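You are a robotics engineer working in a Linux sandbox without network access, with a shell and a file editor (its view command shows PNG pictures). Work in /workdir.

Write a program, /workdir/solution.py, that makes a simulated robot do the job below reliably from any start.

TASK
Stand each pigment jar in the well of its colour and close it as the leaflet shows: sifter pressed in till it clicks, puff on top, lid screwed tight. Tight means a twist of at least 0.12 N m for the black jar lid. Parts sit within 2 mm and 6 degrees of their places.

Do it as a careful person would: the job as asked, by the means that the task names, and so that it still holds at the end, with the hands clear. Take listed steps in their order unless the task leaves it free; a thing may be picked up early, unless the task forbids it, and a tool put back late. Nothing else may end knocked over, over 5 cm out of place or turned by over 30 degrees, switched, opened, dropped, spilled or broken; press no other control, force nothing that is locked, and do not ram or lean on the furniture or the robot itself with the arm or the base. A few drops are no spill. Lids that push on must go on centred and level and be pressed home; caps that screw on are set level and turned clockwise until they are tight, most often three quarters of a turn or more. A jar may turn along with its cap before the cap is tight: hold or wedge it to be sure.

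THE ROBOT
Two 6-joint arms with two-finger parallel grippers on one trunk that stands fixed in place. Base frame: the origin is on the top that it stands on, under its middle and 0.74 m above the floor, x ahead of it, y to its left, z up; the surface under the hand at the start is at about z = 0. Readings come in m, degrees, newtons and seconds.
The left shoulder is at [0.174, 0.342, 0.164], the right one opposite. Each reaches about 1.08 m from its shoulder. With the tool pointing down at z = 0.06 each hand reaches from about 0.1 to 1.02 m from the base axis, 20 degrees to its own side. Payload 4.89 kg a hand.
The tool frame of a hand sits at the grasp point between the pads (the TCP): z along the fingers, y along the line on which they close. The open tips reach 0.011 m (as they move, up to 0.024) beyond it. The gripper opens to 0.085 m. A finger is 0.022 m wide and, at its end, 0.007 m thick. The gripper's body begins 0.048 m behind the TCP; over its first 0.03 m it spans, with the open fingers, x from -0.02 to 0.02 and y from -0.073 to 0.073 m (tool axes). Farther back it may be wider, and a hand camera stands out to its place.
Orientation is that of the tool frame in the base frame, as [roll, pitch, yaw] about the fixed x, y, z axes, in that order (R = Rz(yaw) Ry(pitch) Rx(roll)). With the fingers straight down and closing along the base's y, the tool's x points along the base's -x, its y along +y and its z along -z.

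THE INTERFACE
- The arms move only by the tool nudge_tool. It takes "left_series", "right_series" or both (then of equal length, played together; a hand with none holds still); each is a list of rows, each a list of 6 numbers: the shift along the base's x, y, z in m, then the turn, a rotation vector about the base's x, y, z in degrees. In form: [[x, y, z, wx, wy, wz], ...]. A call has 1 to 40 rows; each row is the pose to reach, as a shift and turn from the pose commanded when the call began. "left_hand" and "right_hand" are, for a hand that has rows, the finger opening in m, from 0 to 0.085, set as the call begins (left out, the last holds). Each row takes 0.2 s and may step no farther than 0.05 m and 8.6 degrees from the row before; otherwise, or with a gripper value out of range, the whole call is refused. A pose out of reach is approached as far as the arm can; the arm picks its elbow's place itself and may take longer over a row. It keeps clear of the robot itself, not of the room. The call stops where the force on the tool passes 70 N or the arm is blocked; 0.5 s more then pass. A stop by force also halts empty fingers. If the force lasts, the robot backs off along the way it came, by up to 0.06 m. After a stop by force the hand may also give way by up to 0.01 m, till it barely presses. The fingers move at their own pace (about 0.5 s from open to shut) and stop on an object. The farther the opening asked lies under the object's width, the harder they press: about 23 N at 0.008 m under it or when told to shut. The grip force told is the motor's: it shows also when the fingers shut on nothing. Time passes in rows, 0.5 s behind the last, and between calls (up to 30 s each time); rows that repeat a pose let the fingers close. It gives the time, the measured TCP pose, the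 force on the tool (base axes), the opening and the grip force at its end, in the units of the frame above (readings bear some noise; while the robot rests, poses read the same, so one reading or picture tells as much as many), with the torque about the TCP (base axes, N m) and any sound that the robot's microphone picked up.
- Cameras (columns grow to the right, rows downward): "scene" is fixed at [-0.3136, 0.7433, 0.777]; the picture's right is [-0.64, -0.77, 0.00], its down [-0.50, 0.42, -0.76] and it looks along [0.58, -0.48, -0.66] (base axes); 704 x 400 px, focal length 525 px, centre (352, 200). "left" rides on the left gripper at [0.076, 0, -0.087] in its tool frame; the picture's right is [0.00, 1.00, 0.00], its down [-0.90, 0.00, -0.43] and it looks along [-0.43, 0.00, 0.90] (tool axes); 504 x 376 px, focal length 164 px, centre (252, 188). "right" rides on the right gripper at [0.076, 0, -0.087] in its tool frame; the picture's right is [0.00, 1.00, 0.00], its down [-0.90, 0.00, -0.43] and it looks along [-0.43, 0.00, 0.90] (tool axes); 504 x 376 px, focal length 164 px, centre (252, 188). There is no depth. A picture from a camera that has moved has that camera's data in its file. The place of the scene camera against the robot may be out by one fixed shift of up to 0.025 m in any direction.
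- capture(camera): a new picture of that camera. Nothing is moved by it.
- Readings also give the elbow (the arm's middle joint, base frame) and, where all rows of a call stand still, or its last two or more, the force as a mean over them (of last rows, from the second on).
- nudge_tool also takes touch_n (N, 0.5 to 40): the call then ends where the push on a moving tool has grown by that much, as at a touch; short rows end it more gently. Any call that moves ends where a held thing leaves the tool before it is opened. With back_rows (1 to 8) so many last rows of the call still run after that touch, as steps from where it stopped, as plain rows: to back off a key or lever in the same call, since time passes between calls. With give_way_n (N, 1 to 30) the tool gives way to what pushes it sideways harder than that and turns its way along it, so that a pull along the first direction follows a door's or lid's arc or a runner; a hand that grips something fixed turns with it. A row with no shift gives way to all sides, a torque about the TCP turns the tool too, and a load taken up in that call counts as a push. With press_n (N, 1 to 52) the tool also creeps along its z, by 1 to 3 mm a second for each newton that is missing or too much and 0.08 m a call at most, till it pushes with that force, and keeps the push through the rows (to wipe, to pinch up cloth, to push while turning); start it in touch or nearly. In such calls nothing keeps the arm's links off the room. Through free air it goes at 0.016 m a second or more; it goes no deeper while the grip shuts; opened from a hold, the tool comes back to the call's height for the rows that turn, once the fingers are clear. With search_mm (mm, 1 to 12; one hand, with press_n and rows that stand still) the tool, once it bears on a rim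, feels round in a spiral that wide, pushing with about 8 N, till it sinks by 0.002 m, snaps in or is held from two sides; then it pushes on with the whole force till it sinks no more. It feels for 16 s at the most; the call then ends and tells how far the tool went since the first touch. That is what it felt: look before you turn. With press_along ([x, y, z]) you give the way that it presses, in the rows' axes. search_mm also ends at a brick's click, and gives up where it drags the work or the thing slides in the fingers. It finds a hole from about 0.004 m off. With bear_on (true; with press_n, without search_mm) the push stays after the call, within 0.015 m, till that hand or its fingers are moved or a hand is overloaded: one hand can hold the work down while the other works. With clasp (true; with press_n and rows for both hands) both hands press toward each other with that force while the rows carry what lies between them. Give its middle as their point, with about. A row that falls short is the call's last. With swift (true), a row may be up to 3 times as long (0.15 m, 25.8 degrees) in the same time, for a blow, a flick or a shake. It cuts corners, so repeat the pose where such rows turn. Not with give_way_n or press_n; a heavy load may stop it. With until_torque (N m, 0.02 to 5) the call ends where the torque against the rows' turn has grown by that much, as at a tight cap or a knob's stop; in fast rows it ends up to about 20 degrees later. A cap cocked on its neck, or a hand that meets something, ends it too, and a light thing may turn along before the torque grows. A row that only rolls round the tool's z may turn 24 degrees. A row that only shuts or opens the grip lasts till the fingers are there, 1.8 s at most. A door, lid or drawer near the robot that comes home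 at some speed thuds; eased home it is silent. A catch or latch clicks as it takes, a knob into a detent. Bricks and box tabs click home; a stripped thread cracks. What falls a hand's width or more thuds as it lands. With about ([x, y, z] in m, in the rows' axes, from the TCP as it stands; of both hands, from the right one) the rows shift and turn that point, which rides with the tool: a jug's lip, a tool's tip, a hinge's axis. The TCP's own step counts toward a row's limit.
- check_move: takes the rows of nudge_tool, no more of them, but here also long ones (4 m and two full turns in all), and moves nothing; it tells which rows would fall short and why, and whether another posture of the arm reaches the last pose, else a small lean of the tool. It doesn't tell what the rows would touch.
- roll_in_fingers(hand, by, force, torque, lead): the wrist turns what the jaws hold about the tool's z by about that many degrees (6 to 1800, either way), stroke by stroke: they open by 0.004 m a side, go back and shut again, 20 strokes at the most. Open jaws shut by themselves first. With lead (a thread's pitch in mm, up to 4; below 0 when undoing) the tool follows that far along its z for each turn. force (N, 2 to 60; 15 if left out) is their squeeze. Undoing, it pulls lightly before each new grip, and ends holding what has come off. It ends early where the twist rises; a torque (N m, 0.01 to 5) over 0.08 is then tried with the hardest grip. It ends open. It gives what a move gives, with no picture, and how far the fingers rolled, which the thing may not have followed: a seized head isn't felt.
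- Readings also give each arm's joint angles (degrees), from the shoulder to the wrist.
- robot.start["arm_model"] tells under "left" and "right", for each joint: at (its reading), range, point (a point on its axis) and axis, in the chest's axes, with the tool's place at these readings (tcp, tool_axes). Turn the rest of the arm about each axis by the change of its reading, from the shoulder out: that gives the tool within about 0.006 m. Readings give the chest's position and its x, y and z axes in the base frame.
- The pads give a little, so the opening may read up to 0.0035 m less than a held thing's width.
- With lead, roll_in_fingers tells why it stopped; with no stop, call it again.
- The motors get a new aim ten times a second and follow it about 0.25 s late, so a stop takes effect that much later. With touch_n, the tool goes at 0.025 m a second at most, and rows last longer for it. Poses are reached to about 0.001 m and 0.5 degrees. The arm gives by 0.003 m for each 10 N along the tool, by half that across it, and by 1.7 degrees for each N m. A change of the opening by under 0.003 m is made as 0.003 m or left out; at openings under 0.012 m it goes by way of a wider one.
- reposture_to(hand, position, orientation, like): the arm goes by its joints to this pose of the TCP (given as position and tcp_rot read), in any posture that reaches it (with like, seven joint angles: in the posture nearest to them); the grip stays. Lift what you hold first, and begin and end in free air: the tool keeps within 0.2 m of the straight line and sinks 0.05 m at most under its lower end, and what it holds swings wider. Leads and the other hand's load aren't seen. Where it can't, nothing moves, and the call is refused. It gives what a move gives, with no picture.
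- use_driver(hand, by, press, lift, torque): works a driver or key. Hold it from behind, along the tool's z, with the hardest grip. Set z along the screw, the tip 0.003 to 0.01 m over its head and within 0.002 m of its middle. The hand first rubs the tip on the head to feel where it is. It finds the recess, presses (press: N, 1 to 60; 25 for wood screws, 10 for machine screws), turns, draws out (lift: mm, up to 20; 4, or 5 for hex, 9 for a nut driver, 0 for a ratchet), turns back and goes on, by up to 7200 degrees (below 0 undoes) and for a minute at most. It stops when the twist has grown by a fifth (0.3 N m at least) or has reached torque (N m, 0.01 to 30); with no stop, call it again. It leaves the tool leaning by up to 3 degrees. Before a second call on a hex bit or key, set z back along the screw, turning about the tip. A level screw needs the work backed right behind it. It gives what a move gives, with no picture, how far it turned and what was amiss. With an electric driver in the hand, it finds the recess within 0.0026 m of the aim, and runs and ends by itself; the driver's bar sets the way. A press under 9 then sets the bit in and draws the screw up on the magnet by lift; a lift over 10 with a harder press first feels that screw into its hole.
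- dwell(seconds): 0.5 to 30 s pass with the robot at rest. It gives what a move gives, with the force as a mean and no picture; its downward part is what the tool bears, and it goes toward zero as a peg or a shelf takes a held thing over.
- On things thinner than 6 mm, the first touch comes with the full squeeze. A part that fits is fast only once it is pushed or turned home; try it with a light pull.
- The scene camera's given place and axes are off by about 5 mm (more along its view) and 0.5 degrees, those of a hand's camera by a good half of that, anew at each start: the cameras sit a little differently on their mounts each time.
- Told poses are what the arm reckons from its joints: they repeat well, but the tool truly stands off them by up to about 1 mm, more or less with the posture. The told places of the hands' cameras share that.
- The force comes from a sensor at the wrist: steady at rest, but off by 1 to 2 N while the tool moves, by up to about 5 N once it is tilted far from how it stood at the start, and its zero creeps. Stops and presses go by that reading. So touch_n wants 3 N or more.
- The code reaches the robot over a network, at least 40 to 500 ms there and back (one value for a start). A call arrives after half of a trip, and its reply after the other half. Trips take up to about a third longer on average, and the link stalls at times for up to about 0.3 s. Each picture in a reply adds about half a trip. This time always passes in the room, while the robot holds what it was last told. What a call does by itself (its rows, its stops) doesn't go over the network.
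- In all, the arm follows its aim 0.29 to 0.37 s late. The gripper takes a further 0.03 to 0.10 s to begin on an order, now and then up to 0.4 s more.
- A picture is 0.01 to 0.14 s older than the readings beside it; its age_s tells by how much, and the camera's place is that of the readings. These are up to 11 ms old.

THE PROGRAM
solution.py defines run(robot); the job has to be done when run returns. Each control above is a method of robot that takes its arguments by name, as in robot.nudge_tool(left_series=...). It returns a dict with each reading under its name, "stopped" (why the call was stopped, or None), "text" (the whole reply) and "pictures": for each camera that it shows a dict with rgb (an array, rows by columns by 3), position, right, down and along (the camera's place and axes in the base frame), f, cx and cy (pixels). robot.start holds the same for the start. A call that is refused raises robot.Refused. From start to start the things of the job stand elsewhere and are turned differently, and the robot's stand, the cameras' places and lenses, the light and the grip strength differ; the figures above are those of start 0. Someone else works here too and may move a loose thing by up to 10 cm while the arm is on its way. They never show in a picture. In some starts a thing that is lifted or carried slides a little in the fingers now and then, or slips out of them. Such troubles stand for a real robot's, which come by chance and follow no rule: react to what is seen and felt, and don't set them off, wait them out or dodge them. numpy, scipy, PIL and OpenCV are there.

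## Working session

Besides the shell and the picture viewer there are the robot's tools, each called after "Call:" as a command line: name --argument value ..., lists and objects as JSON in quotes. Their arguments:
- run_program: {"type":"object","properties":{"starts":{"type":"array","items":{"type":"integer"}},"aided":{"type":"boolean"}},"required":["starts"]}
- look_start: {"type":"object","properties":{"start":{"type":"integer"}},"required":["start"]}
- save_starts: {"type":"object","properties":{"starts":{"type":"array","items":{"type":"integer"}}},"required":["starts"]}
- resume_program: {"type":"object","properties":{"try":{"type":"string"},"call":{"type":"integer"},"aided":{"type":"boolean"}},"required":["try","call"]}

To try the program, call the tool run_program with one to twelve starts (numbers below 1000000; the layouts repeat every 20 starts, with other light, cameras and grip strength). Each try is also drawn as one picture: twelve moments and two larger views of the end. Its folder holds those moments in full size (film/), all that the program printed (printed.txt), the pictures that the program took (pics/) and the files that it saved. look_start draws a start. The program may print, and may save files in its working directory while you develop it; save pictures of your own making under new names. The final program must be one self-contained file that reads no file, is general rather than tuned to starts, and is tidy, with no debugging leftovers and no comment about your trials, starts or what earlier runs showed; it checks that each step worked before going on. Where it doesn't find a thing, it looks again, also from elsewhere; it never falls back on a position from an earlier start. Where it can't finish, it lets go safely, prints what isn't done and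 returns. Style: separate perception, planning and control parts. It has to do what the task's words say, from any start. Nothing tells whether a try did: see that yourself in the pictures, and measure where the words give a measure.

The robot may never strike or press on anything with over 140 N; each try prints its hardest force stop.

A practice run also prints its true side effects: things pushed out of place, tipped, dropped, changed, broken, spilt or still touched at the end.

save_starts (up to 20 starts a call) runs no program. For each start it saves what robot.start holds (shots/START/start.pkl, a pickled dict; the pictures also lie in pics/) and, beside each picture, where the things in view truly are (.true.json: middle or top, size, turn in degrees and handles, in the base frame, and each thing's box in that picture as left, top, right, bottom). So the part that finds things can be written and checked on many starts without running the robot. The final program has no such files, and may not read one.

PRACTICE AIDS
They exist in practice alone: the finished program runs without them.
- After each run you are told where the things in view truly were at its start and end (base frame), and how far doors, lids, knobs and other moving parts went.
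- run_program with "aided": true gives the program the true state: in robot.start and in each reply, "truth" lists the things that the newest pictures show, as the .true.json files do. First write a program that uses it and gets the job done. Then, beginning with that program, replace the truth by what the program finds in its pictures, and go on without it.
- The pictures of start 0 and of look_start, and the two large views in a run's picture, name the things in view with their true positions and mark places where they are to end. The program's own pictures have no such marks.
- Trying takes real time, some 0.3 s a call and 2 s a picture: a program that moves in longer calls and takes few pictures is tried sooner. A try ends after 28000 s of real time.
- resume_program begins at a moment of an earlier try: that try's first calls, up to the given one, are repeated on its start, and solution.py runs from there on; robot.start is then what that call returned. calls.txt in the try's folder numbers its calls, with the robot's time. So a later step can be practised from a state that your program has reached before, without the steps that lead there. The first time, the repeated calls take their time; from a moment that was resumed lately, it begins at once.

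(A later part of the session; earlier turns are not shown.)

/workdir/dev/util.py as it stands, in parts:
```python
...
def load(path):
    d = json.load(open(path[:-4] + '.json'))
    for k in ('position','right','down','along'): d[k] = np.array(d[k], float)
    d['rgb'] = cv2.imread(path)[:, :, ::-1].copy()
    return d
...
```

```bash
cd /workdir && cat dev/base.py dev/util.py dev/t_block.py dev/mont.py; cat solution.py; ls runs; ls start0 start0/pics
```

```text
import numpy as np, cv2, pickle, time
from scipy.spatial.transform import Rotation as Rot

def down(yaw, lean=0.0):
    return Rot.from_euler('z', yaw, degrees=True) * Rot.from_euler('y', lean, degrees=True) * Rot.from_euler('xyz', [180, 0, 180], degrees=True)

class H:
    def __init__(s, robot, side):
        s.r = robot; s.side = side
        s.last = robot.start
        s.p = np.array(robot.start[side + '_position']); s.R = Rot.from_euler('xyz', robot.start[side + '_tcp_rot'], degrees=True)
    def rows(s, p, R, step=0.045, ang=8):
        d = np.array(p) - s.p; w = (R * s.R.inv()).as_rotvec(degrees=True)
        n = max(1, int(np.ceil(max(np.linalg.norm(d) / step, np.linalg.norm(w) / ang))))
        return [list(map(float, np.r_[d, w] * (i + 1) / n)) for i in range(n)]
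    def go(s, p, R=None, hand=None, step=0.045, **k):
        R = s.R if R is None else R
        rows = s.rows(p, R, step)
        a = {s.side + '_series': rows}
        if hand is not None: a[s.side + '_hand'] = hand
        o = s.r.nudge_tool(**a, **k)
        s.last = o
        if o['stopped'] or k:
            s.p = np.array(o[s.side + '_position'])
        else:
            s.p = np.array(p, float)
        s.R = R
        err = np.array(o[s.side + '_position']) - s.p
        if np.linalg.norm(err) > 0.003 and np.linalg.norm(o[s.side + '_ft_force']) < 5:
            print('SHORT', err, extra(o)); raise SystemExit
        if o['stopped']: print('   stopped:', o['stopped'][:70])
        return o
    def check(s, p, R):
        d = np.array(p) - s.p; w = (R * s.R.inv()).as_rotvec(degrees=True)
        return s.r.check_move(**{s.side + '_series': [list(map(float, np.r_[d, w]))]})

def tcp_for(xy, z_edge, yaw, lean, tip):
    R = down(yaw, lean); l = np.radians(lean); h = np.array([np.cos(np.radians(yaw)), np.sin(np.radians(yaw)), 0])
    off = 0.011 * np.sin(l)
    tipc = np.array([xy[0], xy[1], z_edge + off * np.tan(l)]) - off * h
    return tipc - tip * R.as_matrix()[:, 2], R
def extra(o):
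    return [l for l in o['text'].split('\n') if not l.startswith(('left', 'right', 'chest', 't:'))]
def grip(h, w):
    o = h.r.nudge_tool(**{h.side+'_series': [[0]*6], h.side+'_hand': w})
    print('  grip', w, o[h.side+'_width'], o[h.side+'_grip_force'], o[h.side+'_ft_force'], extra(o))
def say(h, tag, o):
    print(tag, o[h.side+'_position'], 'F', o[h.side+'_ft_force'], 'T', o[h.side+'_torque'], 'w', o[h.side+'_width'], [e[:110] for e in extra(o)])
import json, cv2, numpy as np
def load(path):
    d = json.load(open(path[:-4] + '.json'))
    for k in ('position','right','down','along'): d[k] = np.array(d[k], float)
    d['rgb'] = cv2.imread(path)[:, :, ::-1].copy()
    return d
def proj(c, P):
    q = np.asarray(P) - c['position']; z = q @ c['along']
    return np.stack([c['cx'] + c['f'] * (q @ c['right']) / z, c['cy'] + c['f'] * (q @ c['down']) / z], -1)
def rect(c, ctr, yaw, size, z, res):
    u = np.arange(-size[0]/2, size[0]/2, res); v = np.arange(size[1]/2, -size[1]/2, -res)
    U, V = np.meshgrid(u, v); a = np.radians(yaw)
    P = np.stack([ctr[0] + U*np.cos(a) - V*np.sin(a), ctr[1] + U*np.sin(a) + V*np.cos(a), U*0 + z], -1)
    m = proj(c, P).astype(np.float32) - 0.5
    return cv2.remap(c['rgb'], m[..., 0], m[..., 1], cv2.INTER_CUBIC)
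import pickle,glob,time
exec(open('src/a_head.py').read()+open('src/b_see.py').read())
np.set_printoptions(suppress=True,linewidth=200,precision=2)
ALL=[];MO={}
for f in sorted(glob.glob('runs/012_start*/log.pkl')):
    L=pickle.load(open(f,'rb'))
    for side in ('left','right'):
        E=[e for e in L if e['side']==side and e['tag'] in('calib','survey_block')]
        tb=[t for t in E[0]['truth'] if 'block' in t['name']][0]
        S=[];t0=time.time()
        for e in E:
            v=View(e['pic'],e['pos'],np.zeros(6)); fit=find_block(v)
            if fit: S.append((v,fit))
        m,mis=calibrate(S); n=[int(s[1][1].sum()) for s in S]
        S=[(v,fit_block(v,Block(np.array(tb['centre'][:2]),tb['yaw'],ft[0].colours))) for v,ft in S]; S=[s for s in S if s[1]]
        m,mis=calibrate(S); MO[f,side]=m; ALL.append(S)
        B=np.array([[*(ft[0].centre-tb['centre'][:2])*1e3,wrap(ft[0].yaw-tb['yaw'])] for v,ft in S])
        print(f[14:16],side[0],m[:3]*1e3,m[3:],round(mis*1e3,2),B.mean(0),B.std(0),n,''.join(c[:2] for c in S[0][1][0].colours),round(time.time()-t0,1))
pickle.dump(MO,open('dev/mounts.pkl','wb'))
G=[]
for S in ALL:
    idx=np.repeat(np.arange(5),20)
    def res(x):
        b=Block(x[6:8]/1e3,x[8]); r=[]
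        for v,(_,u,px) in S:
            v.set_mount(np.r_[x[:3]/1e3,x[3:6]]); v.focal=163.6*(1+x[11]/100)
            r.append(1e3*((v.on_plane(px,BLOCK_TOP)[:,:2]-b.place(SECTION_MIDDLES[u]*(1+x[9:11]/100)))*turned(SECTION_WAYS[u],b.yaw)).sum(1))
        return np.concatenate(r+[x[3:6],x[9:]*0.05])
    b=S[0][1][0]; G.append(least_squares(res,np.r_[np.zeros(6),b.centre*1e3,b.yaw,0,0,0],loss='soft_l1',f_scale=.3).x[9:])
print('scale x,y, f %',np.median(G,0),np.std(G,0))
import sys, cv2, numpy as np, os
# usage: mont.py out cols scale [crop=x0,y0,x1,y1] [rot] files...
out, cols, sc = sys.argv[1], int(sys.argv[2]), float(sys.argv[3])
fs = sys.argv[4:]; crop=None; rot=False
if fs[0].startswith('crop='): crop=list(map(int,fs[0][5:].split(','))); fs=fs[1:]
if fs[0]=='rot': rot=True; fs=fs[1:]
ims=[]
for f in fs:
    im=cv2.imread(f)
    if crop: im=im[crop[1]:crop[3],crop[0]:crop[2]]
    if rot: im=im[::-1,::-1]
    im=cv2.resize(im,None,fx=sc,fy=sc,interpolation=cv2.INTER_CUBIC if sc>=1 else cv2.INTER_AREA)
    cv2.putText(im,os.path.basename(f)[:-4],(3,14),0,0.5,(0,255,0),1)
    ims.append(im)
h=max(i.shape[0] for i in ims); w=max(i.shape[1] for i in ims)
ims=[cv2.copyMakeBorder(i,0,h-i.shape[0],0,w-i.shape[1],0) for i in ims]
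while len(ims)%cols: ims.append(ims[0]*0)
cv2.imwrite(out,np.vstack([np.hstack(ims[i:i+cols]) for i in range(0,len(ims),cols)]))
import numpy as np, cv2, pickle, time
from scipy.spatial.transform import Rotation as Rot

def down(yaw, lean=0.0):
    return Rot.from_euler('z', yaw, degrees=True) * Rot.from_euler('y', lean, degrees=True) * Rot.from_euler('xyz', [180, 0, 180], degrees=True)

class H:
    def __init__(s, robot, side):
        s.r = robot; s.side = side
        s.last = robot.start
        s.p = np.array(robot.start[side + '_position']); s.R = Rot.from_euler('xyz', robot.start[side + '_tcp_rot'], degrees=True)
    def rows(s, p, R, step=0.045, ang=8):
        d = np.array(p) - s.p; w = (R * s.R.inv()).as_rotvec(degrees=True)
        n = max(1, int(np.ceil(max(np.linalg.norm(d) / step, np.linalg.norm(w) / ang))))
        return [list(map(float, np.r_[d, w] * (i + 1) / n)) for i in range(n)]
    def go(s, p, R=None, hand=None, step=0.045, **k):
        R = s.R if R is None else R
        rows = s.rows(p, R, step)
        a = {s.side + '_series': rows}
        if hand is not None: a[s.side + '_hand'] = hand
        o = s.r.nudge_tool(**a, **k)
        s.last = o
        if o['stopped'] or k:
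            s.p = np.array(o[s.side + '_position'])
        else:
            s.p = np.array(p, float)
        s.R = R
        err = np.array(o[s.side + '_position']) - s.p
        if np.linalg.norm(err) > 0.003 and np.linalg.norm(o[s.side + '_ft_force']) < 5:
            print('SHORT', err, extra(o)); raise SystemExit
        if o['stopped']: print('   stopped:', o['stopped'][:70])
        return o
    def check(s, p, R):
        d = np.array(p) - s.p; w = (R * s.R.inv()).as_rotvec(degrees=True)
        return s.r.check_move(**{s.side + '_series': [list(map(float, np.r_[d, w]))]})

def tcp_for(xy, z_edge, yaw, lean, tip):
    R = down(yaw, lean); l = np.radians(lean); h = np.array([np.cos(np.radians(yaw)), np.sin(np.radians(yaw)), 0])
    off = 0.011 * np.sin(l)
    tipc = np.array([xy[0], xy[1], z_edge + off * np.tan(l)]) - off * h
    return tipc - tip * R.as_matrix()[:, 2], R
def extra(o):
    return [l for l in o['text'].split('\n') if not l.startswith(('left', 'right', 'chest', 't:'))]
def grip(h, w):
    o = h.r.nudge_tool(**{h.side+'_series': [[0]*6], h.side+'_hand': w})
    print('  grip', w, o[h.side+'_width'], o[h.side+'_grip_force'], o[h.side+'_ft_force'], extra(o))
def say(h, tag, o):
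    print(tag, o[h.side+'_position'], 'F', o[h.side+'_ft_force'], 'T', o[h.side+'_torque'], 'w', o[h.side+'_width'], [e[:110] for e in extra(o)])

def run(robot):
    L = H(robot, 'left'); R = H(robot, 'right')
    log = []
    def cap(h, tag):
        o = robot.capture(camera=h.side)
        log.append(dict(tag=tag, side=h.side, pic=o['pictures'][h.side], truth=o['truth'], pos=h.last[h.side+'_position'], rot=h.last[h.side+'_tcp_rot'], width=h.last[h.side+'_width']))
        return o
    def block(o):
        return [t['centre'] for t in o['truth'] if 'block' in t['name']][0]
    def calib(h, yaws):
        o = h.go([0.37, 0.16, 0.17], down(0, 12)); c = block(cap(h, 'survey_block'))
        xy = [min(c[0], 0.37), c[1]]
        if h.side == 'left':
            d = np.array(xy) - [0.06, 0.42]; n = np.linalg.norm(d)
            if n < 0.32: xy = np.array([0.06, 0.42]) + d / n * 0.32
        for yaw, z in yaws:
            h.go([*xy, z], down(yaw, 0)); cap(h, 'calib')
    R.go([0.5, -0.33, 0.28], down(0))
    L.go([0.40, L.p[1], L.p[2]])
    L.go([0.37, 0.46, 0.17], down(0, 12)); cap(L, 'survey_left')
    L.go([0.31, 0.45, 0.085], down(0, 25)); cap(L, 'near_left')
    L.go([0.40, 0.45, 0.07], down(0, 0)); cap(L, 'near_left')
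    L.go([0.37, 0.40, 0.17], down(0, 12))
    calib(L, [(40, 0.09), (-30, 0.07), (-100, 0.09), (-100, 0.14), (-30, 0.14)])
    L.go([0.38, 0.45, 0.25], down(0)); L.go([0.35, 0.75, 0.3], down(45)); L.go([0.17, 0.9, 0.3], down(80))
    R.go([0.39, -0.13, 0.17], down(0, 12)); cap(R, 'survey_right')
    R.go([0.40, -0.13, 0.07], down(0, 0)); cap(R, 'near_right')
    R.go([0.30, -0.10, 0.085], down(0, 15)); cap(R, 'near_right')
    calib(R, [(-40, 0.09), (30, 0.07), (100, 0.09), (100, 0.14), (30, 0.14)])
    pickle.dump(log, open('log.pkl', 'wb'))
002_start1
003_start0
004_start0
005_start5
006_start5
007_start5
008_start5
009_start5
010_start5
011_start5
012_start20
012_start21
012_start22
012_start24
012_start26
012_start29
012_start34
012_start39
start0:
pics

start0/pics:
000_left.json
000_left.png
000_right.json
000_right.png
000_scene.json
000_scene.png
```

```bash
cd /workdir && ls runs/012_start20 runs/012_start20/pics runs/005_start5/pics runs/006_start5/pics runs/007_start5/pics | grep -v json | tr '\n' ' '; python -c "
import pickle
L=pickle.load(open('runs/012_start20/log.pkl','rb'))
for e in L: print(e['tag'],e['side'],e['pos'],e['rot'])
print(L[0]['truth'])
print(L[0]['pic'].keys())
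"
python dev/mont.py /tmp/m.png 2 1.6 runs/012_start20/pics/*_left.png 2>&1 | head -2
```

```text
runs/005_start5/pics: 000_left.png 000_right.png 000_scene.png 036_left.png 043_left.png 048_left.png 053_left.png 057_left.png 097_left.png 108_right.png 110_right.png 113_right.png 115_right.png 117_right.png 129_right.png 134_right.png 139_right.png 143_right.png 145_right.png  runs/006_start5/pics: 000_left.png 000_right.png 000_scene.png 003_left.png 007_left.png 009_left.png 012_left.png 014_left.png 016_left.png 020_left.png 022_left.png 026_left.png 028_left.png 030_left.png 033_left.png 035_left.png 037_left.png 040_left.png 045_right.png 060_right.png 066_right.png 069_right.png 071_right.png 073_right.png 077_right.png 083_right.png 085_right.png 087_right.png 090_right.png  runs/007_start5/pics: 000_left.png 000_right.png 000_scene.png 003_left.png 007_left.png 009_left.png 012_left.png 014_left.png 016_left.png 020_left.png 024_left.png 028_left.png 030_left.png 033_left.png 035_left.png 037_left.png 040_left.png 042_left.png 050_right.png 065_right.png 071_right.png 074_right.png 076_right.png 078_right.png 082_right.png 088_right.png 090_right.png 093_right.png 096_right.png  runs/012_start20: calls.txt film film.png log.pkl pics printed.txt solution.py  runs/012_start20/pics: 000_left.png 000_right.png 000_scene.png 004_left.png 007_left.png 009_left.png 013_left.png 015_left.png 017_left.png 020_left.png 022_left.png 024_left.png 031_right.png 033_right.png 035_right.png 038_right.png 040_right.png 042_right.png 045_right.png 047_right.png 049_right.png survey_left left [0.3698, 0.4599, 0.1699] [179.8, -11.9, -179.9]
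near_left left [0.3097, 0.4498, 0.0856] [179.9, -25.0, 179.8]
near_left left [0.4001, 0.4501, 0.0699] [179.9, -0.4, 179.8]
survey_block left [0.3695, 0.1596, 0.1703] [179.9, -12.1, -180.0]
calib left [0.3455, 0.1694, 0.0901] [179.8, -0.2, -140.0]
calib left [0.3459, 0.1697, 0.0702] [-179.9, -0.2, 149.9]
calib left [0.3462, 0.17, 0.09] [-179.9, -0.1, 80.1]
calib left [0.3458, 0.1699, 0.1404] [180.0, -0.1, 80.3]
calib left [0.3458, 0.1699, 0.1402] [180.0, -0.1, 150.1]
survey_right right [0.3897, -0.1298, 0.1698] [-179.8, -12.0, 180.0]
near_right right [0.4002, -0.1299, 0.0706] [-179.9, -0.1, 180.0]
near_right right [0.3002, -0.0998, 0.0853] [-179.9, -14.8, 180.0]
survey_block right [0.37, 0.1603, 0.1699] [-179.9, -12.1, -179.9]
calib right [0.3463, 0.1704, 0.0906] [180.0, 0.1, 140.0]
calib right [0.3459, 0.1701, 0.0701] [-180.0, 0.0, -150.2]
calib right [0.3457, 0.1702, 0.0902] [179.9, 0.2, -79.9]
calib right [0.3455, 0.1702, 0.1403] [179.9, 0.2, -80.0]
calib right [0.3454, 0.1702, 0.1399] [-180.0, 0.1, -150.0]
[{'name': 'jar block', 'centre': [0.346, 0.17, 0.01], 'size': [0.19, 0.124, 0.019], 'yaw': -15.0, 'tilt': 0, 'foot_top_z': [0.0, 0.019]}, {'name': 'red pigment jar', 'centre': [0.258, 0.506, 0.018], 'size': [0.034, 0.034, 0.028], 'yaw': -90.0, 'tilt': 0, 'foot_top_z': [0.004, 0.032]}, {'name': 'sponge puff', 'centre': [0.351, -0.027, 0.012], 'size': [0.02, 0.02, 0.008], 'yaw': -91.0, 'tilt': 0, 'foot_top_z': [0.008, 0.016]}, {'name': 'yellow pigment jar', 'centre': [0.196, 0.543, 0.018], 'size': [0.034, 0.034, 0.028], 'yaw': -90.0, 'tilt': 0, 'foot_top_z': [0.004, 0.032]}, {'name': 'sponge puff', 'centre': [0.351, -0.102, 0.012], 'size': [0.02, 0.02, 0.008], 'yaw': -91.0, 'tilt': 0, 'foot_top_z': [0.008, 0.016]}, {'name': 'teal pigment jar', 'centre': [0.259, 0.431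, 0.018], 'size': [0.034, 0.034, 0.028], 'yaw': -90.0, 'tilt': 0, 'foot_top_z': [0.004, 0.032]}, {'name': 'sponge puff', 'centre': [0.35, -0.177, 0.012], 'size': [0.02, 0.02, 0.008], 'yaw': -91.0, 'tilt': 0, 'foot_top_z': [0.008, 0.016]}, {'name': 'purple pigment jar', 'centre': [0.197, 0.393, 0.018], 'size': [0.034, 0.034, 0.028], 'yaw': -90.0, 'tilt': 0, 'foot_top_z': [0.004, 0.032]}, {'name': 'sponge puff', 'centre': [0.413, -0.065, 0.012], 'size': [0.02, 0.02, 0.008], 'yaw': -91.0, 'tilt': 0, 'foot_top_z': [0.008, 0.016]}, {'name': 'pink pigment jar', 'centre': [0.197, 0.468, 0.018], 'size': [0.034, 0.034, 0.028], 'yaw': -90.0, 'tilt': 0, 'foot_top_z': [0.004, 0.032]}, {'name': 'sponge puff', 'centre': [0.412, -0.14, 0.012], 'size': [0.02, 0.02, 0.008], 'yaw': -91.0, 'tilt': 0, 'foot_top_z': [0.008, 0.016]}, {'name': 'white sifter', 'centre': [0.326, 0.544, 0.009], 'size': [0.027, 0.027, 0.009], 'yaw': -90.0, 'tilt': 0, 'foot_top_z': [0.004, 0.013]}, {'name': 'black jar lid', 'centre': [0.221, -0.026, 0.015], 'size': [0.034, 0.034, 0.021], 'yaw': -91.0, 'tilt': 0, 'foot_top_z': [0.004, 0.025]}, {'name': 'white sifter', 'centre': [0.327, 0.469, 0.009], 'size': [0.027, 0.027, 0.009], 'yaw': -90.0, 'tilt': 0, 'foot_top_z': [0.004, 0.013]}, {'name': 'black jar lid', 'centre': [0.221, -0.101, 0.015], 'size': [0.034, 0.034, 0.021], 'yaw': -91.0, 'tilt': 0, 'foot_top_z': [0.004, 0.025]}, {'name': 'white sifter', 'centre': [0.327, 0.394, 0.009], 'size': [0.027, 0.027, 0.009], 'yaw': -90.0, 'tilt': 0, 'foot_top_z': [0.004, 0.013]}]
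dict_keys(['position', 'right', 'down', 'along', 'f', 'cx', 'cy', 'age_s', 'rgb'])
```

```bash
cd /workdir && python dev/mont.py /tmp/m.png 2 1.7 runs/012_start20/pics/{004_left,007_left,009_left,017_left,031_right,033_right}.png; python dev/mont.py /tmp/m2.png 4 2.2 crop=152,80,352,290 runs/005_start5/pics/{036_left,043_left,048_left,053_left,057_left,097_left,108_right,110_right,113_right,115_right,117_right,129_right,134_right,139_right,143_right,145_right}.png
```

```text
(no output)
```

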